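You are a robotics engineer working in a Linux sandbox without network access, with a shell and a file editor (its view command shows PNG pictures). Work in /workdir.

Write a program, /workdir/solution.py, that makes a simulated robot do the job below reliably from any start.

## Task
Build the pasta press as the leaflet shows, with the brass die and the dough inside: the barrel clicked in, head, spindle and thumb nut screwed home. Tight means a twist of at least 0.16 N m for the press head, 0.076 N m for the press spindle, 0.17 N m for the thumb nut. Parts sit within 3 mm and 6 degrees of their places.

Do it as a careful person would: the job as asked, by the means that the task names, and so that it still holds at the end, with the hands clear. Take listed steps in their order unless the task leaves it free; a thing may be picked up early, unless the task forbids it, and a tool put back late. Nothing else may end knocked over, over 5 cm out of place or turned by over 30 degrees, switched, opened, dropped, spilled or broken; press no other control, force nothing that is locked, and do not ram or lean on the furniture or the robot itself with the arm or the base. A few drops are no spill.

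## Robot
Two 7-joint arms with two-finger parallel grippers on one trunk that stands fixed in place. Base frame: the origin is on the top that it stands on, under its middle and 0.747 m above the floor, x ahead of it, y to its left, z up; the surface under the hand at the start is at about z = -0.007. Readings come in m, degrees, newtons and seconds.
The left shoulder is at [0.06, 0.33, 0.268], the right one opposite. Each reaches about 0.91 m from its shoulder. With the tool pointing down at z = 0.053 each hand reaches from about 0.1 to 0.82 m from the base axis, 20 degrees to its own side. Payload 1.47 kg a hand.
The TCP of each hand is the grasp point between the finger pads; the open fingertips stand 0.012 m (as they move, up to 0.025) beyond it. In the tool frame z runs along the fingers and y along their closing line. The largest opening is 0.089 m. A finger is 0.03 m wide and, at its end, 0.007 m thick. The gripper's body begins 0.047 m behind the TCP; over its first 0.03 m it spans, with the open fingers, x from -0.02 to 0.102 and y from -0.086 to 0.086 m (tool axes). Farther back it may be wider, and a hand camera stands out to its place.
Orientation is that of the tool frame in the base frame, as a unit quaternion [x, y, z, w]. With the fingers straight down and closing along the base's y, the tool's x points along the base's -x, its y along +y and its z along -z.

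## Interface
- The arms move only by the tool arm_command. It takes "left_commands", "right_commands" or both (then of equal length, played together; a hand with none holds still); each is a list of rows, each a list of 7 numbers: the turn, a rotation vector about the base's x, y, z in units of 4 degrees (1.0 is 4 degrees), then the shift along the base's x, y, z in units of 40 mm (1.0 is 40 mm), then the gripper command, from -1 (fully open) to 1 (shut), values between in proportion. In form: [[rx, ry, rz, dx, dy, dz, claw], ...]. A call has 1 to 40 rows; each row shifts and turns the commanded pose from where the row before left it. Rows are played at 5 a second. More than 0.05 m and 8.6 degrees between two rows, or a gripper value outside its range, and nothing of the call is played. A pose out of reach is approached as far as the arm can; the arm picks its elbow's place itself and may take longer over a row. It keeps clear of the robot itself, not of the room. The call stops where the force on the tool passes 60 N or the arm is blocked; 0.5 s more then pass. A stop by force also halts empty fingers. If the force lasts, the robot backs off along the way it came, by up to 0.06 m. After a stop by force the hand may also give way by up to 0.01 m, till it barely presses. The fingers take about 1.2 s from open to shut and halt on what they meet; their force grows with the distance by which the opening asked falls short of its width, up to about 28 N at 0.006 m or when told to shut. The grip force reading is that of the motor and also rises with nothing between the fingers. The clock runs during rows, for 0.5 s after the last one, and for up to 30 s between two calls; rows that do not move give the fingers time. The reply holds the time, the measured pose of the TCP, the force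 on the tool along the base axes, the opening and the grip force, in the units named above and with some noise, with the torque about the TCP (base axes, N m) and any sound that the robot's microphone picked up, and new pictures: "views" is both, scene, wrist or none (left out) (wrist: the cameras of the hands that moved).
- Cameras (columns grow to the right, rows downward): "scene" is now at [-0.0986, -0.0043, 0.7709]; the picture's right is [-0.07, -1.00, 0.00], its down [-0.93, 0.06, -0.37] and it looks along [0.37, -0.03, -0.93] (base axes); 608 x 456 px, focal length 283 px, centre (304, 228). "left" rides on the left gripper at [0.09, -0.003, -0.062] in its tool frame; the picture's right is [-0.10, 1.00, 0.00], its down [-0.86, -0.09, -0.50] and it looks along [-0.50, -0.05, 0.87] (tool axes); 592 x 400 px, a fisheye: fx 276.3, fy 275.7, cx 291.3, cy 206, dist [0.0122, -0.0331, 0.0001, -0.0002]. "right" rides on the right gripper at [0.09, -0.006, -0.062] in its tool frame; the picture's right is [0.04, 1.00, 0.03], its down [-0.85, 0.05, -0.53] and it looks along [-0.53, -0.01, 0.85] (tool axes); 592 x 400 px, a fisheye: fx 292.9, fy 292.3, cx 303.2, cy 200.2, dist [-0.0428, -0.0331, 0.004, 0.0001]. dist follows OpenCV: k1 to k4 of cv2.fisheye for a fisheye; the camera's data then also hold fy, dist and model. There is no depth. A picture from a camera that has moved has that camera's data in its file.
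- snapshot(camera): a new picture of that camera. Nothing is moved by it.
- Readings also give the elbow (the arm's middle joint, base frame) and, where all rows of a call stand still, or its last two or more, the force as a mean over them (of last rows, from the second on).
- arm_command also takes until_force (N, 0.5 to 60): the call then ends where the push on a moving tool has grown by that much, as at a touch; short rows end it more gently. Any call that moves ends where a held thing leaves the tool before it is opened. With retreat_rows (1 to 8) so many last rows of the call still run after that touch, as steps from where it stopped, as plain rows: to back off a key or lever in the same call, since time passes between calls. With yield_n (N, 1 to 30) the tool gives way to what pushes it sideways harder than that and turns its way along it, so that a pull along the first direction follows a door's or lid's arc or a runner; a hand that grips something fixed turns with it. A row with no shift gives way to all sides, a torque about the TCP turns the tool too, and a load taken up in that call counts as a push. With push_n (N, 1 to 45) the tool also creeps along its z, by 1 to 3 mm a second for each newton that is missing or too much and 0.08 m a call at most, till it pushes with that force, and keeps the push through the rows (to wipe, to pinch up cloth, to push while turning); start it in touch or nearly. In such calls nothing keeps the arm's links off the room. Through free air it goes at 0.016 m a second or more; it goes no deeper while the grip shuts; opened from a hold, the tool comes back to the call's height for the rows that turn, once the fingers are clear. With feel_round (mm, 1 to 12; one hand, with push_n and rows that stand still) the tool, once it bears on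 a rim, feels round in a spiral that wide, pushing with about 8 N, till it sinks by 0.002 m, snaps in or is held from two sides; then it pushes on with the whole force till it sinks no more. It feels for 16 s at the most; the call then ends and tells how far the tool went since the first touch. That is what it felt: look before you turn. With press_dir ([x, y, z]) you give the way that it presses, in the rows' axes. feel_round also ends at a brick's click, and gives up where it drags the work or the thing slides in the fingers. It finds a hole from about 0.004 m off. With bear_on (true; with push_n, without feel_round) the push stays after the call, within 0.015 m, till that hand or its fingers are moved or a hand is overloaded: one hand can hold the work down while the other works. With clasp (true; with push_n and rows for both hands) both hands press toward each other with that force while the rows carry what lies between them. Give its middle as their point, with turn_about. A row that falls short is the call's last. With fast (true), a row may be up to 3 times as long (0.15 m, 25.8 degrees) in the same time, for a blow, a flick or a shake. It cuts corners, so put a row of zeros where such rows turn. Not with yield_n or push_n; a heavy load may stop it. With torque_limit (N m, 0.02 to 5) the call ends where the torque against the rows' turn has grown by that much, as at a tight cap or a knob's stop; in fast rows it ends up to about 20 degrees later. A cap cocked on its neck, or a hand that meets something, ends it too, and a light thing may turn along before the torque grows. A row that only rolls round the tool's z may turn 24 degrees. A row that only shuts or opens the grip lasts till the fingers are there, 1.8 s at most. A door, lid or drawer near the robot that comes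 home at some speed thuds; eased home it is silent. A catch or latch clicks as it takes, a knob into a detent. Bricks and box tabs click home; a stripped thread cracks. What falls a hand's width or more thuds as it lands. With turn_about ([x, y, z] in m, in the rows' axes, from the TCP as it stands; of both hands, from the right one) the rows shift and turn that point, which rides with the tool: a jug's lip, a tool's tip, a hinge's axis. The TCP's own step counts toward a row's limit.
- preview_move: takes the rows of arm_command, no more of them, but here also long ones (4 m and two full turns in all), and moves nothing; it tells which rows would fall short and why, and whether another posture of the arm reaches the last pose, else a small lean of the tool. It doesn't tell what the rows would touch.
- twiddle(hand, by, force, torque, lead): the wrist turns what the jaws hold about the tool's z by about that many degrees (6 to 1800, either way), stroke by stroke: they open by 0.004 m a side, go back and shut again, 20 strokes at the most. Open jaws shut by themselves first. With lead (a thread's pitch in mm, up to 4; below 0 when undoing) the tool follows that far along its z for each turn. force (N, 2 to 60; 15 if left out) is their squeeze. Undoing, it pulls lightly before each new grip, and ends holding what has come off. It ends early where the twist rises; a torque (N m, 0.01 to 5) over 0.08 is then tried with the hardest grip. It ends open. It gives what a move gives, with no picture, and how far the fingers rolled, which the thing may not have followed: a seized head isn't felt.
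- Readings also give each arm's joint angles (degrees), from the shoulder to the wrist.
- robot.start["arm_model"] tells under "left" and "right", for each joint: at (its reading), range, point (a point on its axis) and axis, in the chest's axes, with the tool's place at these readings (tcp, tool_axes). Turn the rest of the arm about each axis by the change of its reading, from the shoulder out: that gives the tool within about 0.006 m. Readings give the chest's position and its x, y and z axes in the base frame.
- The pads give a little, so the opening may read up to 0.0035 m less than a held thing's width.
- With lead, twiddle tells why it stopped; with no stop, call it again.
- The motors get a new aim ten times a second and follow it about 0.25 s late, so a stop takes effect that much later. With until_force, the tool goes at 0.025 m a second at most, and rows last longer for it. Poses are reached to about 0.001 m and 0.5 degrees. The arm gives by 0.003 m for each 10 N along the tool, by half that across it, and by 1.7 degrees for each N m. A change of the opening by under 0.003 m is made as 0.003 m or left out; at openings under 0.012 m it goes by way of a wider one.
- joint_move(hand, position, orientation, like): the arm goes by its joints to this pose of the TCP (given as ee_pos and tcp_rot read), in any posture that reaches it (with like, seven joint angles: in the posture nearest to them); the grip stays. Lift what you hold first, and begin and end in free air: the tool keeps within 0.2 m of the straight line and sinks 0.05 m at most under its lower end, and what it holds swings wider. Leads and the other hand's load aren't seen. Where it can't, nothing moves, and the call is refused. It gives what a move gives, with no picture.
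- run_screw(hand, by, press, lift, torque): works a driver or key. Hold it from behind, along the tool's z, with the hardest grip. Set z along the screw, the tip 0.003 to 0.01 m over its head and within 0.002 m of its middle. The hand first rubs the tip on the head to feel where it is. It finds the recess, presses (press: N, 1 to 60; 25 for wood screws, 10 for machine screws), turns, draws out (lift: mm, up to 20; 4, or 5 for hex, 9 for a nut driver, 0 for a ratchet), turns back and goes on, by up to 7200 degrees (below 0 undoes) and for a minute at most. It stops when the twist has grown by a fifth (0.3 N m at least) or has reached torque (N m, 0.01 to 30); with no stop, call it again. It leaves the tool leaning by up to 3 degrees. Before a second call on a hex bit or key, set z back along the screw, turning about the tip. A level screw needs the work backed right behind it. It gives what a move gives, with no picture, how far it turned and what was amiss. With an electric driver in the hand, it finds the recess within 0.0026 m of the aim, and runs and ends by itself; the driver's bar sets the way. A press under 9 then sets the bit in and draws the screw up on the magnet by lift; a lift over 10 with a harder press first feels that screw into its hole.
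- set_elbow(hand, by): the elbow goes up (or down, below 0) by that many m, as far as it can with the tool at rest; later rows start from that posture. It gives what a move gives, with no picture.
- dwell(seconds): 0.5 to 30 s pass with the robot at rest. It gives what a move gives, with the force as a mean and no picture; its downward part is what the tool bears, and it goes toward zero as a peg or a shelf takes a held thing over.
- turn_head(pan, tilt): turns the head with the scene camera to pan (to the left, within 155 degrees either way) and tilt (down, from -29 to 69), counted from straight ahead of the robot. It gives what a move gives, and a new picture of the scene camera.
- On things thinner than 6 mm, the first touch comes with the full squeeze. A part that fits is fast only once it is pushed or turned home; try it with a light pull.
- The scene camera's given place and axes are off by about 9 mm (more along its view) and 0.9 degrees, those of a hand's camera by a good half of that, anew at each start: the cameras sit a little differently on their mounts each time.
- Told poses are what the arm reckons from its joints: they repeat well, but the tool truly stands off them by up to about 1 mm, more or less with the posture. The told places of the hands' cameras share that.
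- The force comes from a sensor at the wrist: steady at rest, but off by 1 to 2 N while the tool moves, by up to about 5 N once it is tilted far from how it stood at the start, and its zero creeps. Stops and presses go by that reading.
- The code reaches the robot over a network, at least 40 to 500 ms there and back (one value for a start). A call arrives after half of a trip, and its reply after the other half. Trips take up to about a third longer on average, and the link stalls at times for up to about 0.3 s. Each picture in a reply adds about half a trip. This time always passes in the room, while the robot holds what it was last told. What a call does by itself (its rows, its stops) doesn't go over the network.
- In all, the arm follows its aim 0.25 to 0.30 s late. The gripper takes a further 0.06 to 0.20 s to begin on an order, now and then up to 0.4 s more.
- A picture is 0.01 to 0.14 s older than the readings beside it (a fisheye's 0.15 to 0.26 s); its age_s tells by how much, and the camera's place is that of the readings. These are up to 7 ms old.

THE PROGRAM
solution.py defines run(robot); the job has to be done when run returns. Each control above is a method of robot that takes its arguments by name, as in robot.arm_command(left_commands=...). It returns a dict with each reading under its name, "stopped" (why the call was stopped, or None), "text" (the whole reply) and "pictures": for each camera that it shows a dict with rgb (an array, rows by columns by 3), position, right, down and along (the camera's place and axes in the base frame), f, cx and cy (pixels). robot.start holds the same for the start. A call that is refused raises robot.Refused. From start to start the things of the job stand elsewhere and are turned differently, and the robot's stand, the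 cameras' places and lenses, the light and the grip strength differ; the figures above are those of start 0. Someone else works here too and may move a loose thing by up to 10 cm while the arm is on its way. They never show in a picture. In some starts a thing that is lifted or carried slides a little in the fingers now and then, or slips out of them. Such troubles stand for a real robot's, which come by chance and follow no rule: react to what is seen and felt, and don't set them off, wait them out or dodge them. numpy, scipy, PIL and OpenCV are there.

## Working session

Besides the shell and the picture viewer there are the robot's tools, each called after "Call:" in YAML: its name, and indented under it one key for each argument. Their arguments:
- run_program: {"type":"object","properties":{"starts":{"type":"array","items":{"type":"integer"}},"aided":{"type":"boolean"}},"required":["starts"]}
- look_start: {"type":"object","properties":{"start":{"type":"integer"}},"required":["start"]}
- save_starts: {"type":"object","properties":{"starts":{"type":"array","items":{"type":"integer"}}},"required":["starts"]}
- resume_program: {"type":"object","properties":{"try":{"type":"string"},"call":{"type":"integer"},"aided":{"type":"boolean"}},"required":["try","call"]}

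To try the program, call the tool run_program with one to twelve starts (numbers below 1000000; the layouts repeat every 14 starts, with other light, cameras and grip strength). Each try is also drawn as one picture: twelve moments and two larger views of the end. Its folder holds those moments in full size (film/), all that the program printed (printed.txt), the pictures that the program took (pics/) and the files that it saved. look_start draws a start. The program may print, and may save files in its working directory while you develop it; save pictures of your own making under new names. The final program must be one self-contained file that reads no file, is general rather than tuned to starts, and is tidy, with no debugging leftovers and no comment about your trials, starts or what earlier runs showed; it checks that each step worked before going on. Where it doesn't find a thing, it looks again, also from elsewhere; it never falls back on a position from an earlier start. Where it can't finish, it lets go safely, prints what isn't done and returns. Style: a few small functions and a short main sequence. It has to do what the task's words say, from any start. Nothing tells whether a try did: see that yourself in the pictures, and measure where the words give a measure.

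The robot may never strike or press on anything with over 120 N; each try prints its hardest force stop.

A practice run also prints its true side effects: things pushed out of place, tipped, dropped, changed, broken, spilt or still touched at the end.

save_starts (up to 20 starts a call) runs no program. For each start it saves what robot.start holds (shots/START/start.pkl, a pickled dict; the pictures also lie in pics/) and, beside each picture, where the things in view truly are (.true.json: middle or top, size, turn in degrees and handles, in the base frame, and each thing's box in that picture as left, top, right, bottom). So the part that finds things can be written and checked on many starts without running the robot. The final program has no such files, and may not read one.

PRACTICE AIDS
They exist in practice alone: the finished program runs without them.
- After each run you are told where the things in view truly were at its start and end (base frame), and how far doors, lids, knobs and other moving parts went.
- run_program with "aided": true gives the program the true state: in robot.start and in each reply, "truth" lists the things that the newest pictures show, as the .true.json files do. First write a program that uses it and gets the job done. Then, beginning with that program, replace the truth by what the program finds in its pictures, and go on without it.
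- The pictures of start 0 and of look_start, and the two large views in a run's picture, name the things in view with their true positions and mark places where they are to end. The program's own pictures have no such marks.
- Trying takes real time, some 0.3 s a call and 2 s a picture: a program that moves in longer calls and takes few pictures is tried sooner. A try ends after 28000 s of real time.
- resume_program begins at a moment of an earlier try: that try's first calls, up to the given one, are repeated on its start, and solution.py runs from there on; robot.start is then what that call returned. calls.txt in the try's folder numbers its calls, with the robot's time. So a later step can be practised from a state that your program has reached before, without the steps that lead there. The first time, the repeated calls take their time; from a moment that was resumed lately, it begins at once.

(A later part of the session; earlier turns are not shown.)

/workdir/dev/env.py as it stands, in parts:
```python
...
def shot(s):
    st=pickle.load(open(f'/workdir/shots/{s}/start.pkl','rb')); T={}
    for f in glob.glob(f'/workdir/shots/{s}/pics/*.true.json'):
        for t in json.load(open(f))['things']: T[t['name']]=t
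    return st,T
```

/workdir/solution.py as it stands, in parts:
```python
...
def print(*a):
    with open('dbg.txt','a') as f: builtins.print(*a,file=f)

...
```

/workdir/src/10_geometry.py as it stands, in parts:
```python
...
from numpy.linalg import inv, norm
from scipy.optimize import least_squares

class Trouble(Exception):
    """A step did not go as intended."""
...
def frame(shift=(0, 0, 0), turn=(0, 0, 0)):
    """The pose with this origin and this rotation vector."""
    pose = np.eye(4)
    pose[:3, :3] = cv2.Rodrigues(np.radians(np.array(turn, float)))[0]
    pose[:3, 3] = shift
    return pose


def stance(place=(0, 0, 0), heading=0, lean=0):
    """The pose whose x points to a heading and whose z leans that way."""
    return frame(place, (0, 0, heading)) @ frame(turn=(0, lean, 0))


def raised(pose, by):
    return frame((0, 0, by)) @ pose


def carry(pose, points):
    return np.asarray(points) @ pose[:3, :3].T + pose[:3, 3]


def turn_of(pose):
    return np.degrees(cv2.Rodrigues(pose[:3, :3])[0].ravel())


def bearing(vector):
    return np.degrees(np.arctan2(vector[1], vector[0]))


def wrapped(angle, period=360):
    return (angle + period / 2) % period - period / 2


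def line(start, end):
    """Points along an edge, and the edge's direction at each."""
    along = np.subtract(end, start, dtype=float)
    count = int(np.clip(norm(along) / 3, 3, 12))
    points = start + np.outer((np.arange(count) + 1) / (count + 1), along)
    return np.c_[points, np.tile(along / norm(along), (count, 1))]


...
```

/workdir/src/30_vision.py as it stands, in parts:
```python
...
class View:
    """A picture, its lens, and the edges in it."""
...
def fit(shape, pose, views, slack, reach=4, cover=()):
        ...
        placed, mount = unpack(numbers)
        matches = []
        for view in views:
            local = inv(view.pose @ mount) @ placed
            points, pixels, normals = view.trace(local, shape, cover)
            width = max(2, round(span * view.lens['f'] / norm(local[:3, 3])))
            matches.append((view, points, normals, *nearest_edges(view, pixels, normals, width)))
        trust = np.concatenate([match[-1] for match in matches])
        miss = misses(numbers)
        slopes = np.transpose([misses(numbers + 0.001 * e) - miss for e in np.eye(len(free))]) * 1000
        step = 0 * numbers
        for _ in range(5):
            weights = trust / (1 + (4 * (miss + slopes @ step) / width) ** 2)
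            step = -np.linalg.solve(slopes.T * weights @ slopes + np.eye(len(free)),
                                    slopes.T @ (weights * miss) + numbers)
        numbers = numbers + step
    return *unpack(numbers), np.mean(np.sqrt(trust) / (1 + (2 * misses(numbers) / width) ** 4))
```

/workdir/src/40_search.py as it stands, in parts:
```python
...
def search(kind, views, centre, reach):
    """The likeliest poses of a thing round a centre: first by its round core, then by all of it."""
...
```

```bash
cd /workdir
sed -i 's/^from scipy.optimize import least_squares/from scipy.optimize import least_squares\nfrom scipy.spatial.transform import Rotation/' src/10_geometry.py
cat > src/50_arm.py <<'EOF'
# ---------------------------------------------------------------- the arms

TIPS = frame((0, 0, 24.5), (180, 0, 0))   # the hand's frame: at the fingertips, z up, x to the camera
CRUISE = 320                              # the height at which the fingertips clear everything
WIDEST = 88.9
BACKDROP = 365                            # how far behind the ring an elbow is still off the wall


class Arm:
    """One arm with its gripper and its camera."""

    def __init__(self, robot, side, stand):
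        self.robot, self.side, self.reply = robot, side, robot.start
        self.model = robot.start['arm_model'][side]
        self.chest = 1000 * np.array(robot.start['chest position'])
        self.pivots = self.chest + 1000 * np.array(self.model['point'])
        self.stand = stand
        self.mount = np.eye(4)
        self.opening = WIDEST

    def reading(self, name):
        return np.array(self.reply[f'{self.side}_{name}'])

    @property
    def pose(self):
        turn = Rotation.from_quat(self.reading('tcp_rot')).as_rotvec(degrees=True)
        return frame(1000 * self.reading('ee_pos'), turn) @ TIPS

    def outward(self, pose):
        return bearing(pose[:3, 3] - self.pivots[0])

    def forward(self, joints):
        """The hand's pose and the two ends of the elbow at these joint angles."""
        hand = np.eye(4)
        hand[:3] = np.c_[np.transpose(self.model['tool_axes']), self.chest + 1000 * np.array(self.model['tcp'])]
        axes = np.array(self.model['axis'])
        elbow = self.pivots[3] + np.outer((-50, 120) if self.side == 'left' else (50, -120), axes[3])
        for i in reversed(range(7)):
            swing = frame(turn=axes[i] * (joints[i] - self.model['at'][i]))
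            swing[:3, 3] = self.pivots[i] - carry(swing, self.pivots[i])
            hand, elbow = swing @ hand, carry(swing, elbow) if i < 3 else elbow
        return hand @ TIPS, elbow

    def solve(self, goal):
        """Joint angles that give a pose with the elbow up and off the wall, or None."""
        def misses(joints):
            hand, elbow = self.forward(joints)
            behind = (elbow - self.stand[:3, 3]) @ self.stand[:3, 0] / norm(self.stand[:3, 0])
            return np.r_[hand[:3, 3] - goal[:3, 3], 3 * turn_of(inv(goal) @ hand),
                         0.01 * joints[2], 0.05 * np.maximum(behind - BACKDROP, 0)]

        sign, out = (-1 if self.side == 'left' else 1), self.outward(goal)
        low, high = (np.array(self.model['range']) + (4, -4)).T
        guess = np.clip((sign * out, -10, 0, 130, 0, 60, sign * wrapped(out - bearing(goal[:, 0]))), low, high)
        result = least_squares(misses, guess, bounds=(low, high), max_nfev=60)
        return result.x if norm(result.fun[:6]) < 1 else None

    def call(self, control, **how):
        try:
            self.reply = getattr(self.robot, control)(**how)
        except self.robot.Refused as refusal:
            raise Trouble(f'the {self.side} arm refused a move: {refusal}') from None

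    def rows(self, goal, pace):
        start, end = self.pose @ inv(TIPS), goal @ inv(TIPS)
        turn, shift = turn_of(end @ inv(start)), end[:3, 3] - start[:3, 3]
        count = min(int(max(norm(shift) / pace, norm(turn) / 8)) + 1, 38)
        return [np.r_[turn / 4, shift / 40] / count] * count + [np.zeros(6)] * 2

    def commands(self, rows):
        claw = np.clip(1 - 2 * self.opening / WIDEST, -1, 1)
        return {f'{self.side}_commands': [np.r_[row, claw].tolist() for row in rows]}

    def move(self, goal, pace=30, **how):
        """Goes straight to a pose, by so many millimetres a row."""
        self.call('arm_command', **self.commands(self.rows(goal, pace)), **how)

    def can_move(self, goal):
        return self.robot.preview_move(**self.commands(self.rows(goal, 60)))['text'].startswith('every row')

    def rest(self, **how):
        self.call('arm_command', **self.commands([np.zeros(6)] * 3), **how)

    def grip(self, opening):
        self.opening = opening
        self.rest()

    def look(self):
        self.rest(views='wrist')
        return View(self.reply['pictures'][self.side], self.mount)

    def rise(self):
        if self.pose[2, 3] < CRUISE - 10:
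            self.move(cruising(self.pose))

    def travel(self, goal):
        """Rises and swings to above a pose. Beside the mast the wrist does not roll."""
        self.rise()
        goal = cruising(goal)
        start, end = self.reading('joint angles'), self.solve(goal)
        if end is None:
            raise Trouble(f'the {self.side} arm cannot get there')
        here, there = norm(self.pose[:2, 3]), norm(goal[:2, 3])
        via = np.r_[start[:6], end[6]] if here > there else np.r_[end[:6], start[6]]
        for joints, pose in [(via, self.forward(via)[0])] * bool(min(here, there) < 175) + [(end, goal)]:
            tool = pose @ inv(TIPS)
            self.call('joint_move', hand=self.side, position=(tool[:3, 3] / 1000).tolist(), like=joints.tolist(),
                      orientation=Rotation.from_matrix(tool[:3, :3]).as_quat().tolist())


def cruising(pose):
    return raised(pose, CRUISE - pose[2, 3])


EOF
cat > dev/hook.py <<'EOF'
import pickle, builtins, traceback, time as _time
np.set_printoptions(precision=1, suppress=True, linewidth=200)
LOG = []; TRUTH = {}; NCALL = [0]
def dbg(*a):
    with open('dbg.txt', 'a') as f: builtins.print(*a, file=f)
def fmt(p):
    z = p[:3, 2] / norm(p[:3, 2])
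    return '(%.1f %.1f %.1f h%.1f t%.1f)' % (*p[:3, 3], bearing(p[:, 0]), np.degrees(np.arccos(np.clip(z[2], -1, 1))) * (1 if p[2, 0] <= 0 else -1))
class Spy:
    def __init__(s, robot):
        s.r = robot; s.start = robot.start; s.Refused = robot.Refused; s.keep(dict(robot.start), 'start')
    def keep(s, r, tag):
        for t in r.get('truth', []): TRUTH[t['name']] = t
        if r.get('pictures'):
            r = dict(r); r['tag'] = tag; r['n'] = NCALL[0]; LOG.append(r)
    def __getattr__(s, name):
        def f(**kw):
            st = [x.name for x in traceback.extract_stack()[:-1]]
            tag = '/'.join([x for x in st[st.index('run') if 'run' in st else 0:] if x not in ('run', 'call', 'main', 'real_run', '<listcomp>', '<module>', 'g', 'f')][-3:])
            try: r = getattr(s.r, name)(**kw)
            except s.Refused as e:
                NCALL[0] += 1; dbg(NCALL[0], tag, 'REFUSED', e); raise
            NCALL[0] += 1
            h = kw.get('hand') or ('left' if 'left_commands' in kw else 'right' if 'right_commands' in kw else None)
            if name == 'preview_move':
                if not r['text'].startswith('every row'): dbg(NCALL[0], tag, 'PREVIEW', r['text'][:400].replace('\n', ' | '))
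            elif h:
                extra = [l[:150] for l in r['text'].split('\n') if not l.startswith(('hardest', 'left_', 'right_', 'chest', 'head pan', 'time', h + ' joints allow', 'pictures'))]
                P = frame(1000 * np.array(r[h + '_ee_pos']), Rotation.from_quat(r[h + '_tcp_rot']).as_rotvec(degrees=True)) @ TIPS
                dbg(NCALL[0], tag, h[0], 't%.0f' % r['time'], fmt(P), 'F', *r.get(h + '_mean force', r[h + '_ft_force']), 'w%.1f' % (1000 * r[h + '_gripper_width']), r[h + '_finger_force'],
                    'q', *['%d' % v for v in r[h + '_joint angles']], *(['like'] + ['%d' % v for v in kw['like']] if 'like' in kw and abs(np.array(kw['like']) - r[h + '_joint angles']).max() > 8 else []),
                    'L%d' % len(LOG) if r.get('pictures') else '', *extra)
            s.keep(r, tag)
            return r
        return f
def wrap_run(fn):
    def run(robot):
        t = _time.time()
        try: fn(Spy(robot))
        except Exception: dbg(traceback.format_exc()); raise
        finally:
            dbg('real', round(_time.time() - t), 'cpu', round(_time.process_time()))
            pickle.dump(LOG, open('log.pkl', 'wb'))
    return run
EOF
cat > dev/s1.py <<'EOF'
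def find_stand(robot):
    views = [View(p) for p in robot.start['pictures'].values()]
    rough = search(STAND, views, frame((450, 0, -5)), 750)[0][1]
    return max((search(STAND, [v], rough, 90)[0] for v in views), key=lambda e: e[0])[1]

@wrap_run
def run(robot):
    stand = find_stand(robot); dbg('stand', fmt(stand))
    arms = sorted([Arm(robot, s, stand) for s in ('left', 'right')], key=lambda a: norm(a.pivots[0][:2] - stand[:2, 3]))
    for arm, other in (arms, arms[::-1]):
        if arm is arms[1] and norm(arm.pivots[0][:2] - stand[:2, 3]) > 500: break
        other.travel(stance(other.pivots[0] + (280, 0, 0)))
        for x, y, z, hd, ln in ((0, 0, 320, -120, 0), (0, 0, 320, 0, 0), (0, 0, 320, 120, 0),
                                (0, 0, 175, 150, 0), (0, 0, 175, 90, -25), (0, 0, 175, 0, 15), (0, 0, 175, -90, -25), (0, 0, 175, -150, 0),
                                (-20, 190, 320, -90, -10), (-20, 190, 320, 90, -10), (0, 0, 320, 60, 0), (-20, -190, 320, 90, -10), (-20, -190, 320, -90, -10)):
            p = stand @ frame((x, y, z))
            goal = stance(p[:3, 3], arm.outward(p) + hd, ln)
            if arm.solve(goal) is None or arm.solve(cruising(goal)) is None:
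                dbg('no ik', x, y, z, hd, ln); continue
            try: arm.travel(goal)
            except Trouble: continue
            if z < 300:
                if not arm.can_move(goal): continue
                arm.move(goal)
            arm.look(); LOG[-1]['vp'] = (x, y, z, hd, ln)
    robot.snapshot(camera='scene')
EOF
cat src/[0-5]*.py dev/hook.py dev/s1.py > solution.py; cat > tmp/t8.py <<'EOF'
exec(open('/workdir/dev/env.py').read())
class R: pass
for s,rg in ((10,(529,356,133)),(6,(196,-355,6)),(0,(206,-30,0))):
    r=R(); r.start,T=shot(s); stand=stance((*rg[:2],0),rg[2])
    arm=Arm(r,'left' if s==10 else 'right',stand)
    for x, y, z, hd, ln in ((0, 0, 320, -120, 0), (0, 0, 175, 150, 0), (0, 0, 175, 90, -25), (0, 0, 175, 0, 15), (0, 0, 175, -90, -25),(-20, 190, 320, -90, -10), (-20, 190, 320, 90, -10),  (-20, -190, 320, 90, -10), (-20, -190, 320, -90, -10)):
        p = stand @ frame((x, y, z)); goal = stance(p[:3, 3], arm.outward(p) + hd, ln)
        t=time.time(); q=arm.solve(goal); print(s,x,y,z,hd,ln,None if q is None else (q.round(),carry(inv(stand),arm.forward(q)[1])[:,0].round()),arm.solve(cruising(goal)).round(),'%.2f'%(time.time()-t))
EOF
python3 tmp/t8.py
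```

```text
10 0 0 320 -120 0 (array([  -8.,   -2.,    5.,  100.,    0.,   82., -120.]), array([234., 365.])) [  -8.   -2.    5.  100.    0.   82. -120.] 0.07
10 0 0 175 150 0 (array([ -3.,   2.,  -0., 120.,  -0.,  58., 150.]), array([223., 354.])) [ -3.  -2.   0. 100.   0.  82. 150.] 0.06
10 0 0 175 90 -25 (array([  0.,   6.,   9., 117., -28.,  66., 116.]), array([210., 314.])) [  5.   1.   6.  99. -24.  86. 107.] 0.06
10 0 0 175 0 15 (array([  3.,  15.,  -7., 101.,   2.,  79.,  -1.]), array([177., 308.])) [ -5.  14.   2.  79.  -0. 102.   0.] 0.05
10 0 0 175 -90 -25 (array([  -1.,    6.,  -15.,  117.,   28.,   66., -116.]), array([213., 364.])) [  24.    1.  -41.   99.   25.   87. -107.] 0.07
10 -20 190 320 -90 -10 (array([ -39.,  -30.,   38.,  118.,   27.,   90., -115.]), array([239., 366.])) [ -39.  -30.   38.  118.   27.   90. -115.] 0.08
10 -20 190 320 90 -10 (array([-31., -33.,  42., 120.,  11.,  84.,  77.]), array([264., 366.])) [-31. -33.  42. 120.  11.  84.  77.] 0.12
10 -20 -190 320 90 -10 (array([ -9.,  46.,   1.,  30., -11., 104.,  92.]), array([119., 258.])) [ -9.  46.   1.  30. -11. 104.  92.] 0.07
10 -20 -190 320 -90 -10 (array([-17.,  46.,  -1.,  30.,  11., 104., -92.]), array([148., 301.])) [-17.  46.  -1.  30.  11. 104. -92.] 0.08
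6 0 0 320 -120 0 (array([ -5., -67.,  -2., 143.,  -2., 105., 124.]), array([-368., -403.])) [ -5. -67.  -2. 143.  -2. 105. 124.] 0.04
6 0 0 175 150 0 (array([-120.,  105.,  147.,  165.,  -37.,  117.,  -89.]), array([-319., -190.])) [  -4.  -67.   -2.  143.   -2.  105. -145.] 0.10
6 0 0 175 90 -25 (array([ -31.,  -68.,  -16.,  168.,    8.,   90., -116.]), array([-310., -423.])) [ -17.  -64.  -17.  143.   10.  106. -101.] 0.05
6 0 0 175 0 15 (array([  8., -59., -15., 162., -10.,  91.,  13.]), array([-351., -367.])) [  9. -53. -10. 136.  -5. 111.  13.] 0.07
6 0 0 175 -90 -25 (array([ 12., -68.,  14., 168.,  -9.,  90., 117.]), array([-395., -361.])) [ -2. -64.  16. 143. -10. 106. 103.] 0.06
6 -20 190 320 -90 -10 (array([ 66., -56.,   4., 140.,  -7.,  98.,  98.]), array([-288., -138.])) [ 66. -56.   4. 140.  -7.  98.  98.] 0.05
6 -20 190 320 90 -10 (array([  49.,  -56.,   -2.,  140.,    8.,   98., -101.]), array([-321., -208.])) [  49.  -56.   -2.  140.    8.   98. -101.] 0.06
6 -20 -190 320 90 -10 (array([-59., -43.,  -6., 134.,   6.,  90., -96.]), array([-159., -318.])) [-59. -43.  -6. 134.   6.  90. -96.] 0.05
6 -20 -190 320 -90 -10 (array([-56., -43.,   6., 134.,  -6.,  90.,  96.]), array([-162., -305.])) [-56. -43.   6. 134.  -6.  90.  96.] 0.04
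0 0 0 320 -120 0 (array([ 65., -28.,  -1., 124.,  -0.,  84., 120.]), array([-229.,  -76.])) [ 65. -28.  -1. 124.  -0.  84. 120.] 0.04
0 0 0 175 150 0 (array([  67.,  -25.,   -3.,  146.,   -1.,   59., -149.]), array([-219.,  -65.])) [  65.  -28.   -1.  124.   -0.   84. -150.] 0.05
0 0 0 175 90 -25 (array([  67.,  -21.,  -18.,  144.,   20.,   64., -114.]), array([-192.,  -63.])) [  51.  -25.   -5.  124.   22.   88. -109.] 0.06
0 0 0 175 0 15 (array([ 64., -11.,  -0., 132.,  -0.,  74.,   0.]), array([-192.,  -39.])) [ 65. -14.  -1. 111.  -0.  98.   0.] 0.05
0 0 0 175 -90 -25 (array([ 73., -20.,   7., 143., -24.,  65., 118.]), array([-215.,  -48.])) [ 58. -26.  20. 124. -16.  86. 103.] 0.07
0 -20 190 320 -90 -10 (array([ 71.,   6.,  11.,  91., -11.,  84.,  97.]), array([-178.,  -10.])) [ 71.   6.  11.  91. -11.  84.  97.] 0.05
0 -20 190 320 90 -10 (array([ 72.,   6.,  -1.,  91.,  10.,  84., -96.]), array([-166.,   -6.])) [ 72.   6.  -1.  91.  10.  84. -96.] 0.07
0 -20 -190 320 90 -10 (array([ 33., -60.,  -4., 141.,   7., 101., -99.]), array([-363., -276.])) [ 33. -60.  -4. 141.   7. 101. -99.] 0.04
0 -20 -190 320 -90 -10 (array([ 49., -60.,   4., 141.,  -7., 101.,  99.]), array([-337., -205.])) [ 49. -60.   4. 141.  -7. 101.  99.] 0.05
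```

```bash
cd /workdir && python3 - <<'EOF'
import re
p='src/50_arm.py'; s=open(p).read()
a=s.index("        low, high = (np.array(self.model['range'])"); b=s.index("    def call(")
s=s[:a]+"""        joints = np.array([sign * out, -10, 0, 120, 0, 70, sign * wrapped(out - bearing(goal[:, 0]))])
        for _ in range(16):
            step = np.linalg.lstsq(slopes_of(misses, joints), -misses(joints))[0]
            joints += step * 20 / max(20, abs(step).max())
        low, high = (np.array(self.model['range']) + (4, -4)).T
        if norm(misses(joints)[:6]) < 1 and all(low < joints) and all(joints < high):
            return joints

"""+s[b:]
open(p,'w').write(s)
p='src/10_geometry.py'; s=open(p).read()
s=s.replace("from scipy.optimize import least_squares\n","")
s=s.replace('''def line(start, end):''','''def slopes_of(function, numbers):
    here = function(numbers)
    return 1000 * np.transpose([function(numbers + nudge) - here for nudge in np.eye(len(numbers)) / 1000])


def line(start, end):''')
open(p,'w').write(s)
p='src/30_vision.py'; s=open(p).read()
s=s.replace("""        miss = misses(numbers)
        slopes = np.transpose([misses(numbers + 0.001 * e) - miss for e in np.eye(len(free))]) * 1000
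""","""        miss, slopes = misses(numbers), slopes_of(misses, numbers)
""")
open(p,'w').write(s)
EOF
python3 tmp/t8.py | cut -c1-140; cat src/[0-5]*.py dev/hook.py dev/s1.py > solution.py
```

```text
10 0 0 320 -120 0 (array([  -3.,   -2.,    0.,  100.,    0.,   82., -120.]), array([235., 365.])) [  -3.   -2.    0.  100.    0.   82. -120.
10 0 0 175 150 0 (array([ -3.,   2.,  -0., 120.,  -0.,  58., 150.]), array([223., 354.])) [ -3.  -2.   0. 100.   0.  82. 150.] 0.04
10 0 0 175 90 -25 (array([  9.,   5.,  -0., 117., -27.,  65., 115.]), array([207., 312.])) [ 10.   1.   0.  99. -24.  86. 107.] 0.04
10 0 0 175 0 15 (array([ -3.,  15.,  -0., 101.,  -0.,  79.,  -0.]), array([183., 313.])) [ -3.  14.   0.  79.  -0. 102.  -0.] 0.04
10 0 0 175 -90 -25 (array([  -5.,    6.,  -10.,  117.,   28.,   66., -116.]), array([215., 366.])) [  19.    1.  -36.   99.   25.   87. -107
Traceback (most recent call last):
  File "/workdir/tmp/t8.py", line 8, in <module>
    t=time.time(); q=arm.solve(goal); print(s,x,y,z,hd,ln,None if q is None else (q.round(),carry(inv(stand),arm.forward(q)[1])[:,0].round()),arm.solve(cruising(goal)).round(),'%.2f'%(time.time()-t))
                                                                                                                                              ^^^^^^^^^^^^^^^^^^^^^^^^^^^^^^^
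AttributeError: 'NoneType' object has no attribute 'round'
```

Call:
run_program:
  starts: [10,6,9]
  aided: true

```text
start 10: the program ran to its end; ended at 95 s after 41 calls; force stops 0; side effects: none; picture: runs/026_start10/film.png
truly, at the start (base frame, m): brass die middle [0.494, 0.088, 0.001], turned 40.0 degrees; pasta dough middle [0.348, 0.266, 0.011], turned 32.0 degrees; press piston middle [0.427, 0.154, 0.003], turned 15.0 degrees; press crank middle [0.757, 0.372, 0.017], turned 44.0 degrees; press barrel middle [0.425, 0.308, 0.038], turned 55.0 degrees; press head middle [0.626, 0.29, 0.007], turned 6.0 degrees; press spindle middle [0.629, 0.437, 0.052], turned 73.0 degrees; thumb nut middle [0.666, 0.517, 0.0], turned 14.0 degrees; pasta press leaflet middle [0.394, 0.597, 0.12], turned 62.0 degrees; spindle block middle [0.629, 0.437, 0.01], turned 73.0 degrees
truly, at the end (base frame, m): brass die middle [0.494, 0.088, 0.001], turned 40.0 degrees; pasta dough middle [0.348, 0.266, 0.011], turned 32.0 degrees; press piston middle [0.427, 0.154, 0.003], turned 15.0 degrees; press crank middle [0.757, 0.372, 0.017], turned 44.0 degrees; press barrel middle [0.425, 0.308, 0.038], turned 55.0 degrees; press head middle [0.626, 0.29, 0.007], turned 6.0 degrees; press spindle middle [0.629, 0.437, 0.052], turned 73.0 degrees; thumb nut middle [0.666, 0.517, 0.0], turned 14.0 degrees; spindle block middle [0.629, 0.437, 0.01], turned 73.0 degrees; rack head middle [0.262, -0.148, 0.005], turned 134.0 degrees; pasta press leaflet middle [0.394, 0.597, 0.12], turned 62.0 degrees; mill paddle middle [0.788, 0.71, 0.04], turned 74.0 degrees; sieve disk middle [0.896, 0.62, 0.004], turned 44.0 degrees; rack knob middle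 [0.136, -0.104, 0.011], turned 44.0 degrees

start 6: the program ran to its end; ended at 78 s after 39 calls; force stops 0; side effects: none; picture: runs/026_start6/film.png
truly, at the start (base frame, m): brass die middle [0.037, -0.125, -0.001], turned -64.0 degrees; pasta dough middle [0.227, -0.145, 0.008], turned -83.0 degrees; press piston middle [0.124, -0.107, 0.001], turned -115.0 degrees; press crank middle [0.105, -0.57, 0.014], turned -64.0 degrees; press barrel middle [0.169, -0.229, 0.035], turned -57.0 degrees; press head middle [0.164, -0.456, 0.005], turned -107.0 degrees; press spindle middle [0.258, -0.459, 0.048], turned -103.0 degrees; thumb nut middle [0.283, -0.559, -0.002], turned -79.0 degrees; sieve disk middle [0.178, -0.81, 0.002], turned -84.0 degrees; mill paddle middle [0.316, -0.78, 0.037], turned -54.0 degrees; cross bar middle [0.082, -0.982, 0.0], turned 6.0 degrees; pasta press leaflet middle [0.466, -0.331, 0.12], turned -94.0 degrees; dowel middle [0.222, 0.095, 0.013], turned 6.0 degrees; blue crock middle [0.279, -0.99, 0.038], turned -84.0 degrees; spindle block middle [0.258, -0.459, 0.007], turned -103.0 degrees; dowel middle [0.174, 0.09, 0.013], turned 6.0 degrees
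truly, at the end (base frame, m): brass die middle [0.037, -0.125, -0.001], turned -64.0 degrees; pasta dough middle [0.227, -0.145, 0.008], turned -83.0 degrees; press piston middle [0.124, -0.107, 0.001], turned -115.0 degrees; press crank middle [0.105, -0.57, 0.014], turned -64.0 degrees; press barrel middle [0.169, -0.229, 0.035], turned -57.0 degrees; press head middle [0.164, -0.456, 0.005], turned -107.0 degrees; press spindle middle [0.258, -0.459, 0.048], turned -103.0 degrees; thumb nut middle [0.283, -0.559, -0.002], turned -79.0 degrees; drying rack leaflet middle [0.4, 0.413, 0.12], turned -84.0 degrees; spindle block middle [0.258, -0.459, 0.007], turned -103.0 degrees; pasta press leaflet middle [0.466, -0.331, 0.12], turned -94.0 degrees; dowel middle [0.222, 0.095, 0.013], turned 6.0 degrees; mill paddle middle [0.316, -0.78, 0.037], turned -54.0 degrees; rack knob middle [0.07, 0.234, 0.01], turned -84.0 degrees; dowel middle [0.174, 0.09, 0.013], turned 6.0 degrees

start 9: the program ran to its end; ended at 170 s after 85 calls; force stops 0; side effects: none; picture: runs/026_start9/film.png
truly, at the start (base frame, m): brass die middle [0.06, 0.193, 0.005], turned -76.0 degrees; pasta dough middle [0.227, 0.108, 0.014], turned -94.0 degrees; press piston middle [0.167, 0.13, 0.007], turned -127.0 degrees; press crank middle [0.117, -0.186, 0.02], turned -92.0 degrees; press barrel middle [0.101, 0.028, 0.04], turned -78.0 degrees; press head middle [0.092, -0.071, 0.011], turned -77.0 degrees; press spindle middle [0.256, -0.161, 0.053], turned -64.0 degrees; thumb nut middle [0.171, -0.273, 0.004], turned -81.0 degrees; pasta press leaflet middle [0.454, -0.008, 0.139], turned -86.0 degrees; dowel middle [0.281, 0.433, 0.018], turned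 180.0 degrees; spindle block middle [0.256, -0.161, 0.013], turned -64.0 degrees; dowel middle [0.236, 0.433, 0.018], turned 180.0 degrees; dowel middle [0.192, 0.433, 0.018], turned 180.0 degrees; dowel rest middle [0.213, 0.433, 0.007], turned -90.0 degrees; dowel middle [0.147, 0.433, 0.018], turned 180.0 degrees
truly, at the end (base frame, m): brass die middle [0.06, 0.193, 0.005], turned -76.0 degrees; pasta dough middle [0.227, 0.108, 0.014], turned -94.0 degrees; press piston middle [0.167, 0.13, 0.007], turned -127.0 degrees; press crank middle [0.117, -0.186, 0.02], turned -92.0 degrees; press barrel middle [0.101, 0.028, 0.04], turned -78.0 degrees; press head middle [0.092, -0.071, 0.011], turned -77.0 degrees; press spindle middle [0.256, -0.161, 0.053], turned -64.0 degrees; thumb nut middle [0.171, -0.273, 0.004], turned -81.0 degrees; spindle block middle [0.256, -0.161, 0.013], turned -64.0 degrees; mill paddle middle [0.275, -0.447, 0.043], turned -60.0 degrees; pasta press leaflet middle [0.454, -0.008, 0.139], turned -86.0 degrees; sieve disk middle [0.135, -0.462, 0.007], turned -90.0 degrees
```

```bash
cd /workdir; cut -c1-200 runs/026_start10/dbg.txt | grep -v look/rest; cut -c1-260 runs/026_start6/dbg.txt| grep -v look/rest; grep -i 'refus\|prev\|no ik\|like\|real\|stop\|reach' runs/026_start9/dbg.txt | cut -c1-300
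```

```text
stand (523.0 358.0 -5.0 h132.0 t0.0)
1 travel/rise/move r t11 (549.5 -329.3 320.0 h-179.9 t0.1) F 0.2 -0.06 0.32 w88.7 0.1 q -103 -24 86 94 24 87 161 
2 travel r t15 (339.9 -329.4 320.3 h-0.2 t0.3) F 0.0 -0.1 0.0 w88.7 0.0 q 0 -38 0 131 0 87 0 
3 travel/rise/move l t17 (398.0 523.5 320.2 h180.0 t0.0) F -0.11 -0.06 0.17 w88.7 0.0 q -43 -17 11 115 3 81 147 
4 travel l t23 (522.9 357.6 319.9 h-116.5 t-0.2) F 0.0 0.0 -0.1 w88.7 0.0 q -7 -2 3 101 0 81 -120 
6 travel l t28 (522.7 358.0 319.6 h3.4 t-0.1) F 0.0 -0.1 0.0 w88.7 0.0 q -9 -3 5 101 0 81 0 
8 travel l t33 (522.6 358.2 320.0 h123.3 t-0.2) F -0.2 0.1 0.3 w88.7 0.0 q -11 -3 7 101 0 81 119 
10 travel l t36 (522.7 358.3 319.9 h153.2 t-0.2) F -0.2 0.1 0.0 w88.7 0.0 q -11 -3 7 101 0 81 149 like -3 -2 0 101 0 81 149 
12 move l t39 (522.9 357.5 169.7 h153.5 t0.3) F 0.16 0.06 -0.14 w88.7 0.1 q -11 1 7 121 0 57 150 
14 travel/rise/move l t43 (523.3 357.4 320.0 h153.5 t0.3) F -0.47 0.0 0.63 w88.7 0.1 q -11 -2 7 101 0 81 149 
15 travel l t44 (522.8 357.0 320.0 h93.1 t-25.1) F -0.3 0.9 -0.6 w88.7 0.1 q -3 0 13 100 -24 86 106 like 10 0 0 100 -24 86 106 
17 move l t47 (523.3 359.1 169.6 h93.7 t-24.8) F 0.1 0.89 -0.85 w88.7 0.0 q -3 4 12 119 -28 64 116 
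19 travel/rise/move l t51 (522.7 358.4 320.3 h93.7 t-24.8) F -0.73 0.98 -0.21 w88.7 0.0 q -2 0 12 101 -24 85 106 
20 travel l t54 (522.7 357.8 319.9 h3.3 t15.1) F -1.0 0.2 0.1 w88.7 0.1 q -5 12 2 80 0 102 0 
22 move l t56 (522.5 357.9 169.7 h3.4 t14.9) F -0.36 0.07 -0.55 w88.7 0.0 q -5 13 2 103 0 77 0 
24 travel/rise/move l t60 (522.5 358.3 319.4 h3.4 t14.9) F -0.95 0.4 0.16 w88.7 0.1 q -5 12 2 80 0 101 0 
25 travel l t64 (522.7 358.5 319.7 h-86.6 t-25.0) F -0.5 -0.9 0.4 w88.7 0.0 q -17 0 0 100 24 86 -106 
27 move l t66 (523.6 357.3 170.1 h-86.7 t-25.0) F -0.28 -0.69 -0.03 w88.7 0.0 q -16 4 1 118 27 64 -115 
29 travel/rise/move l t70 (523.1 357.5 319.8 h-86.7 t-25.0) F -0.66 -0.72 0.78 w88.7 0.0 q -17 0 0 100 24 86 -106 
30 travel l t72 (522.9 357.6 319.8 h-147.0 t-0.2) F -0.3 0.1 -0.2 w88.7 0.1 q -10 -2 6 100 0 82 -150 
32 move l t74 (522.7 358.0 169.8 h-146.3 t0.3) F -0.05 0.16 -0.17 w88.7 0.1 q -9 0 6 121 0 57 -149 
no ik -20 190 320 -90 -10
no ik -20 190 320 90 -10
34 travel/rise/move l t78 (522.7 358.3 320.0 h-146.3 t0.3) F -0.31 0.06 0.59 w88.7 0.0 q -9 -3 5 101 0 81 -149 
35 travel l t83 (522.7 357.4 319.5 h63.2 t-0.1) F -0.3 0.2 0.2 w88.7 0.0 q -12 -3 8 101 0 81 59 like -3 -2 0 101 0 81 59 
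37 travel l t87 (677.7 469.7 320.1 h102.8 t-9.9) F -0.6 0.4 -0.5 w88.7 0.0 q -8 42 0 37 -10 101 92 
39 travel l t93 (677.7 469.9 319.4 h-77.3 t-10.1) F -0.3 -0.2 0.2 w88.7 0.1 q -17 41 0 38 9 100 -92 
real 76 cpu 10
stand (201.0 -328.0 -5.0 h12.0 t0.0)
1 travel/rise/move l t10 (462.2 -19.9 320.5 h180.0 t0.0) F -0.02 0.04 0.27 w88.8 0.2 q 29 11 14 83 -2 85 -137 
2 travel l t14 (339.7 329.5 319.8 h0.3 t0.1) F 0.0 -0.1 -0.1 w88.8 0.0 q 0 -38 0 131 0 87 0 
3 travel/rise/move r t15 (67.9 -730.1 320.0 h-180.0 t-0.3) F -0.26 0.4 0.1 w88.8 0.2 q -85 -15 -2 113 0 81 91 
4 travel r t18 (201.0 -327.4 319.7 h-118.9 t-0.1) F -0.2 0.0 0.0 w88.8 0.1 q 3 -66 0 142 0 104 121 
6 travel r t22 (201.2 -327.8 319.8 h1.0 t0.1) F -0.4 -0.2 0.0 w88.8 0.1 q 1 -66 0 142 0 104 0 
8 travel r t27 (200.8 -327.7 319.7 h121.0 t-0.2) F 0.0 0.4 -0.3 w88.8 0.0 q 0 -66 0 142 0 104 -120 
10 travel r t29 (200.9 -327.5 319.7 h150.9 t-0.1) F -0.4 0.0 -0.3 w88.8 0.1 q 4 -66 -1 142 -1 104 -147 
11 can_move PREVIEW right hand would fall short: row 3 (row 3: the arm would meet the robot's body; short by 0.012 m and 0.0 degrees; no clear posture reaches the last pose from here; it does with the tool turned by [-4.0, 14.0, 0.0] degrees about the base axe
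12 travel r t31 (200.4 -327.9 319.8 h90.8 t-25.1) F -0.5 -0.1 -0.2 w88.8 0.0 q -36 -58 -2 141 18 112 -123 
14 move r t33 (201.3 -327.9 170.0 h91.0 t-25.1) F 0.5 -0.3 -0.6 w88.8 0.1 q -40 -64 1 167 20 93 -133 
16 travel/rise/move r t37 (201.0 -328.1 319.9 h91.1 t-25.0) F -0.37 -0.01 0.27 w88.8 0.0 q -35 -58 -2 141 18 111 -123 
17 travel r t40 (200.6 -328.5 319.5 h0.8 t15.1) F -0.3 0.0 -0.4 w88.8 0.0 q 0 -51 0 135 0 110 0 
19 move r t42 (201.4 -327.7 170.3 h1.1 t15.1) F -0.05 0.15 -0.46 w88.8 0.1 q 0 -55 0 162 0 88 0 
21 travel/rise/move r t45 (201.5 -327.6 320.3 h0.9 t14.9) F -0.56 0.08 0.06 w88.8 0.2 q 0 -51 0 135 0 110 0 
22 travel r t48 (200.6 -327.9 319.9 h-89.1 t-25.2) F -0.2 0.4 0.0 w88.8 0.0 q 38 -58 2 141 -18 112 123 
24 move r t51 (201.6 -328.0 169.9 h-89.1 t-24.9) F -0.08 0.78 -0.28 w88.8 0.1 q 18 -68 18 169 -6 88 113 
26 travel/rise/move r t54 (201.2 -327.8 320.1 h-89.1 t-24.8) F -0.46 0.13 0.13 w88.8 0.0 q 13 -62 14 142 -11 106 105 
27 travel r t56 (200.9 -328.4 320.0 h-149.4 t0.1) F -0.1 0.3 -0.3 w88.8 0.0 q -1 -66 0 142 0 104 148 
28 can_move PREVIEW right hand would fall short: row 3 (row 3: the arm would meet the robot's body; short by 0.045 m and 0.0 degrees; no clear posture reaches the last pose from here; it does with the tool turned by [-8.0, 13.0, 0.0] degrees about the base axe
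29 travel r t58 (141.9 -146.3 320.0 h-23.9 t-10.0) F -0.6 0.2 -0.2 w88.8 0.1 q 78 -53 0 138 -9 96 101 
31 travel r t64 (142.1 -146.1 319.3 h155.7 t-10.1) F 0.0 0.4 -0.3 w88.8 0.1 q 53 -53 0 138 9 96 -102 
33 travel r t67 (200.6 -328.4 319.8 h60.7 t-0.4) F -0.1 0.0 0.0 w88.8 0.1 q 1 -66 0 142 0 104 -59 
35 travel r t70 (221.0 -518.5 320.3 h40.6 t-10.0) F 0.0 0.3 -0.2 w88.8 0.1 q -56 -44 -2 134 8 91 -98 
37 travel r t76 (220.8 -517.9 319.8 h-139.5 t-10.0) F 0.1 0.0 -0.5 w88.8 0.0 q -39 -44 0 134 -9 91 100 
real 67 cpu 11
real 130 cpu 14
```

View /workdir/runs/026_start10/film.png

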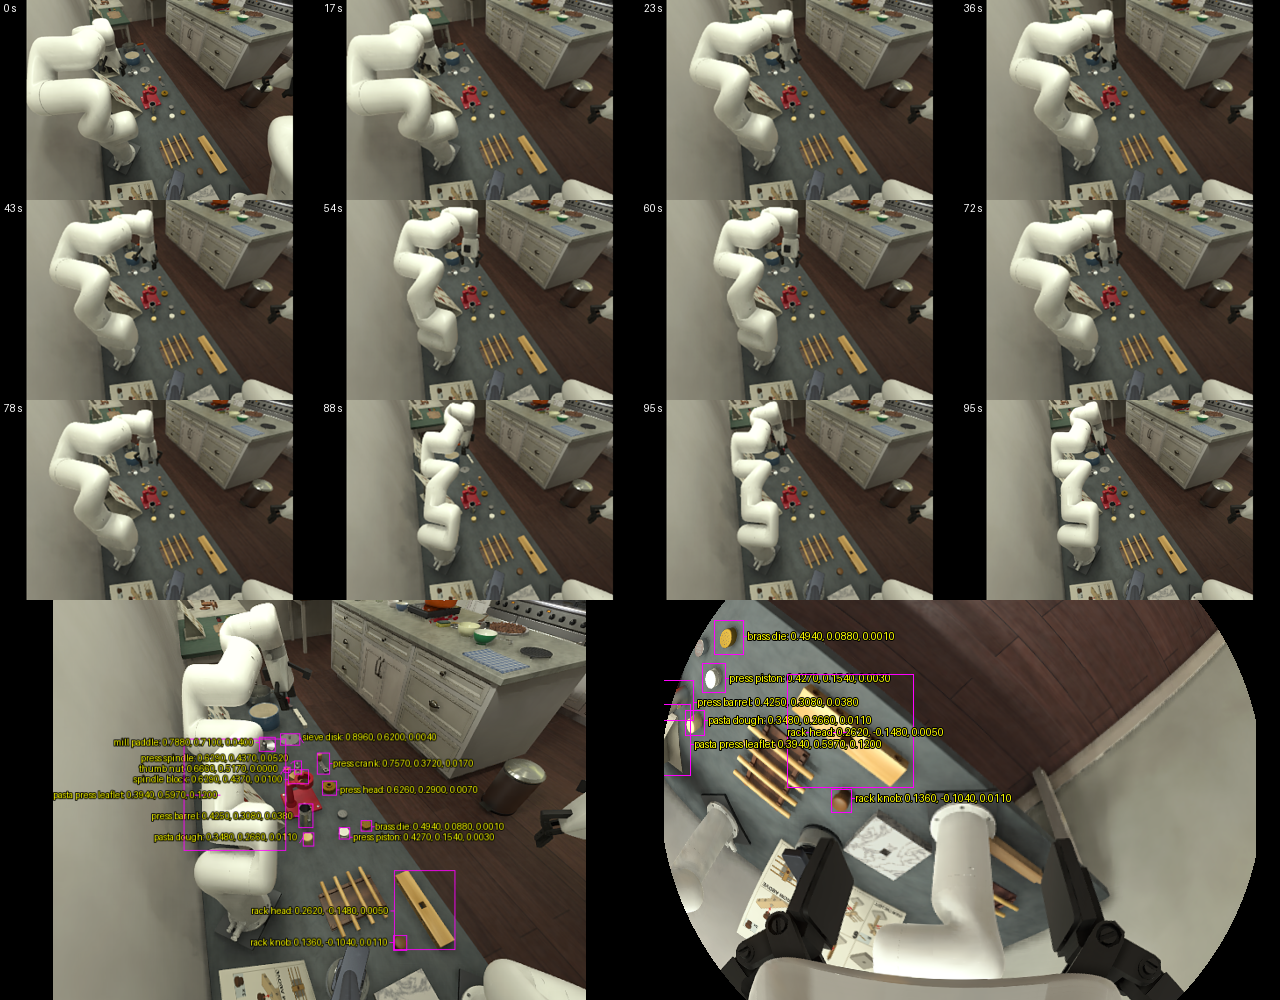

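```bash
cd /workdir && python3 - <<'EOF'
p='src/50_arm.py'; s=open(p).read()
s=s.replace("""        for _ in range(16):
            step = np.linalg.lstsq(slopes_of(misses, joints), -misses(joints))[0]
""","""        for damping in np.geomspace(0.001, 0.5, 18):
            slopes = slopes_of(misses, joints)
            step = -np.linalg.solve(slopes.T @ slopes + damping * np.eye(7), slopes.T @ misses(joints))
""")
s=s.replace("(-50, 120) if self.side == 'left' else (50, -120)","(-15, 85) if self.side == 'left' else (15, -85)").replace("BACKDROP = 365","BACKDROP = 355")
open(p,'w').write(s)
EOF
grep -n "damping" src/50_arm.py; python3 tmp/t8.py | cut -c1-150; cat src/[0-5]*.py dev/hook.py dev/s1.py > solution.py
```

```text
54:        for damping in np.geomspace(0.001, 0.5, 18):
56:            step = -np.linalg.solve(slopes.T @ slopes + damping * np.eye(7), slopes.T @ misses(joints))
10 0 0 320 -120 0 (array([   2.,   -2.,   -5.,  100.,   -0.,   82., -120.]), array([262., 339.])) [   2.   -2.   -5.  100.   -0.   82. -120.] 0.05
10 0 0 175 150 0 (array([  7.,   2., -10., 120.,   0.,  58., 150.]), array([249., 326.])) [  2.  -2.  -5. 100.  -0.  82. 150.] 0.05
10 0 0 175 90 -25 (array([ 14.,   5.,  -5., 117., -27.,  65., 115.]), array([227., 289.])) [ 12.   1.  -1.  99. -24.  86. 106.] 0.05
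10 0 0 175 0 15 (array([ 13.,  15., -18., 101.,   4.,  79.,  -3.]), array([195., 273.])) [  9.  14. -15.  79.   3. 102.  -2.] 0.05
10 0 0 175 -90 -25 (array([  -6.,    6.,  -10.,  117.,   28.,   66., -116.]), array([247., 335.])) [ -10.    1.   -7.   99.   24.   86. -107.] 0.05
10 -20 190 320 -90 -10 (array([ -27.,  -26.,   30.,  119.,   22.,   87., -110.]), array([290., 360.])) [ -27.  -26.   30.  119.   22.   87. -110.] 0.0
10 -20 190 320 90 -10 (array([ -3., -24.,  23., 120.,  -1.,  82.,  89.]), array([326., 374.])) [ -3. -24.  23. 120.  -1.  82.  89.] 0.05
10 -20 -190 320 90 -10 (array([ -4.,  47., -15.,  30.,   1., 104.,  89.]), array([142., 227.])) [ -4.  47. -15.  30.   1. 104.  89.] 0.05
10 -20 -190 320 -90 -10 (array([-13.,  47., -14.,  29.,  21., 105., -95.]), array([174., 267.])) [-13.  47. -14.  29.  21. 105. -95.] 0.05
6 0 0 320 -120 0 (array([-10., -67.,   0., 143.,   0., 105., 120.]), array([-368., -396.])) [-10. -67.   0. 143.   0. 105. 120.] 0.05
6 0 0 175 150 0 (array([ -10.,  -80.,   -0.,  170.,   -0.,   90., -150.]), array([-397., -426.])) [ -10.  -67.   -0.  143.   -0.  105. -150.] 0.05
6 0 0 175 90 -25 (array([ -26.,  -70.,  -20.,  168.,    4.,   90., -112.]), array([-352., -412.])) [ -18.  -64.  -16.  143.   10.  106. -102.] 0.05
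6 0 0 175 0 15 (array([-10., -57.,   0., 162.,   0.,  90.,   0.]), array([-336., -364.])) [-10. -52.   0. 136.   0. 111.  -0.] 0.05
6 0 0 175 -90 -25 (array([  5., -70.,  20., 168.,  -4.,  90., 112.]), array([-392., -381.])) [ -3. -64.  16. 143. -10. 106. 102.] 0.05
6 -20 190 320 -90 -10 (array([ 62., -57.,   6., 140.,  -5.,  98.,  95.]), array([-270., -184.])) [ 62. -57.   6. 140.  -5.  98.  95.] 0.05
6 -20 190 320 90 -10 (array([ 56., -57.,  -6., 140.,   5.,  98., -95.]), array([-277., -204.])) [ 56. -57.  -6. 140.   5.  98. -95.] 0.05
6 -20 -190 320 90 -10 (array([-60., -43.,  -5., 134.,   6.,  90., -96.]), array([-188., -282.])) [-60. -43.  -5. 134.   6.  90. -96.] 0.05
6 -20 -190 320 -90 -10 (array([-55., -43.,   5., 134.,  -6.,  90.,  96.]), array([-194., -278.])) [-55. -43.   5. 134.  -6.  90.  96.] 0.05
0 0 0 320 -120 0 (array([ 64., -28.,   0., 124.,  -0.,  84., 120.]), array([-199., -109.])) [ 64. -28.   0. 124.  -0.  84. 120.] 0.05
0 0 0 175 150 0 (array([  64.,  -25.,    0.,  146.,   -0.,   59., -150.]), array([-193., -103.])) [  64.  -28.    0.  124.   -0.   84. -150.] 0.05
0 0 0 175 90 -25 (array([  60.,  -20.,  -12.,  144.,   22.,   65., -116.]), array([-174.,  -99.])) [  59.  -25.  -11.  124.   20.   87. -107.] 0.05
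0 0 0 175 0 15 (array([ 64., -11.,  -0., 132.,  -0.,  74.,  -0.]), array([-161.,  -71.])) [ 64. -14.  -0. 111.  -0.  98.  -0.] 0.05
0 0 0 175 -90 -25 (array([ 68., -20.,  12., 144., -22.,  65., 116.]), array([-191.,  -93.])) [ 69. -25.  11. 124. -20.  87. 107.] 0.05
0 -20 190 320 -90 -10 (array([ 78.,   6.,   3.,  91., -10.,  84.,  97.]), array([-146.,  -47.])) [ 78.   6.   3.  91. -10.  84.  97.] 0.05
0 -20 190 320 90 -10 (array([ 74.,   6.,  -3.,  91.,  10.,  84., -97.]), array([-134.,  -40.])) [ 74.   6.  -3.  91.  10.  84. -97.] 0.05
0 -20 -190 320 90 -10 (array([ 38., -61.,  -6., 141.,   5., 100., -95.]), array([-333., -275.])) [ 38. -61.  -6. 141.   5. 100. -95.] 0.05
0 -20 -190 320 -90 -10 (array([ 44., -61.,   6., 141.,  -5., 100.,  95.]), array([-326., -253.])) [ 44. -61.   6. 141.  -5. 100.  95.] 0.05
```

```bash
cd /workdir && python3 - <<'EOF'
p='src/50_arm.py'; s=open(p).read()
s=s.replace("0.01 * joints[2], 0.05 * np.maximum(behind - BACKDROP, 0)]","0.1 * np.maximum(behind - BACKDROP, 0), 0.02 * joints[2]]")
s=s.replace("norm(misses(joints)[:6]) < 1","norm(misses(joints)[:-1]) < 1")
open(p,'w').write(s)
EOF
python3 tmp/t8.py | cut -c1-150 | head -9; cat src/[0-5]*.py dev/hook.py dev/s1.py > solution.py
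```

```text
10 0 0 320 -120 0 (array([   5.,   -2.,   -8.,  100.,   -0.,   82., -120.]), array([262., 339.])) [   5.   -2.   -8.  100.   -0.   82. -120.] 0.05
10 0 0 175 150 0 (array([  9.,   2., -13., 120.,   0.,  58., 150.]), array([249., 326.])) [  5.  -2.  -8. 100.  -0.  82. 150.] 0.05
10 0 0 175 90 -25 (array([ 15.,   5.,  -6., 117., -26.,  65., 115.]), array([227., 289.])) [ 16.   1.  -5.  99. -24.  86. 106.] 0.05
10 0 0 175 0 15 (array([  9.,  15., -13., 101.,   3.,  79.,  -2.]), array([198., 276.])) [  8.  14. -13.  79.   3. 102.  -2.] 0.05
10 0 0 175 -90 -25 (array([  -8.,    6.,   -8.,  117.,   28.,   66., -116.]), array([247., 336.])) [ -12.    1.   -4.   99.   24.   86. -107.] 0.05
10 -20 190 320 -90 -10 (array([ -30.,  -27.,   32.,  119.,   23.,   88., -111.]), array([284., 356.])) [ -30.  -27.   32.  119.   23.   88. -111.] 0.0
10 -20 190 320 90 -10 (array([-23., -29.,  37., 120.,   7.,  83.,  81.]), array([300., 356.])) [-23. -29.  37. 120.   7.  83.  81.] 0.05
10 -20 -190 320 90 -10 (array([ -4.,  47., -13.,  30.,  -1., 104.,  89.]), array([142., 228.])) [ -4.  47. -13.  30.  -1. 104.  89.] 0.05
10 -20 -190 320 -90 -10 (array([-13.,  47., -14.,  29.,  21., 105., -95.]), array([174., 267.])) [-13.  47. -14.  29.  21. 105. -95.] 0.05
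```

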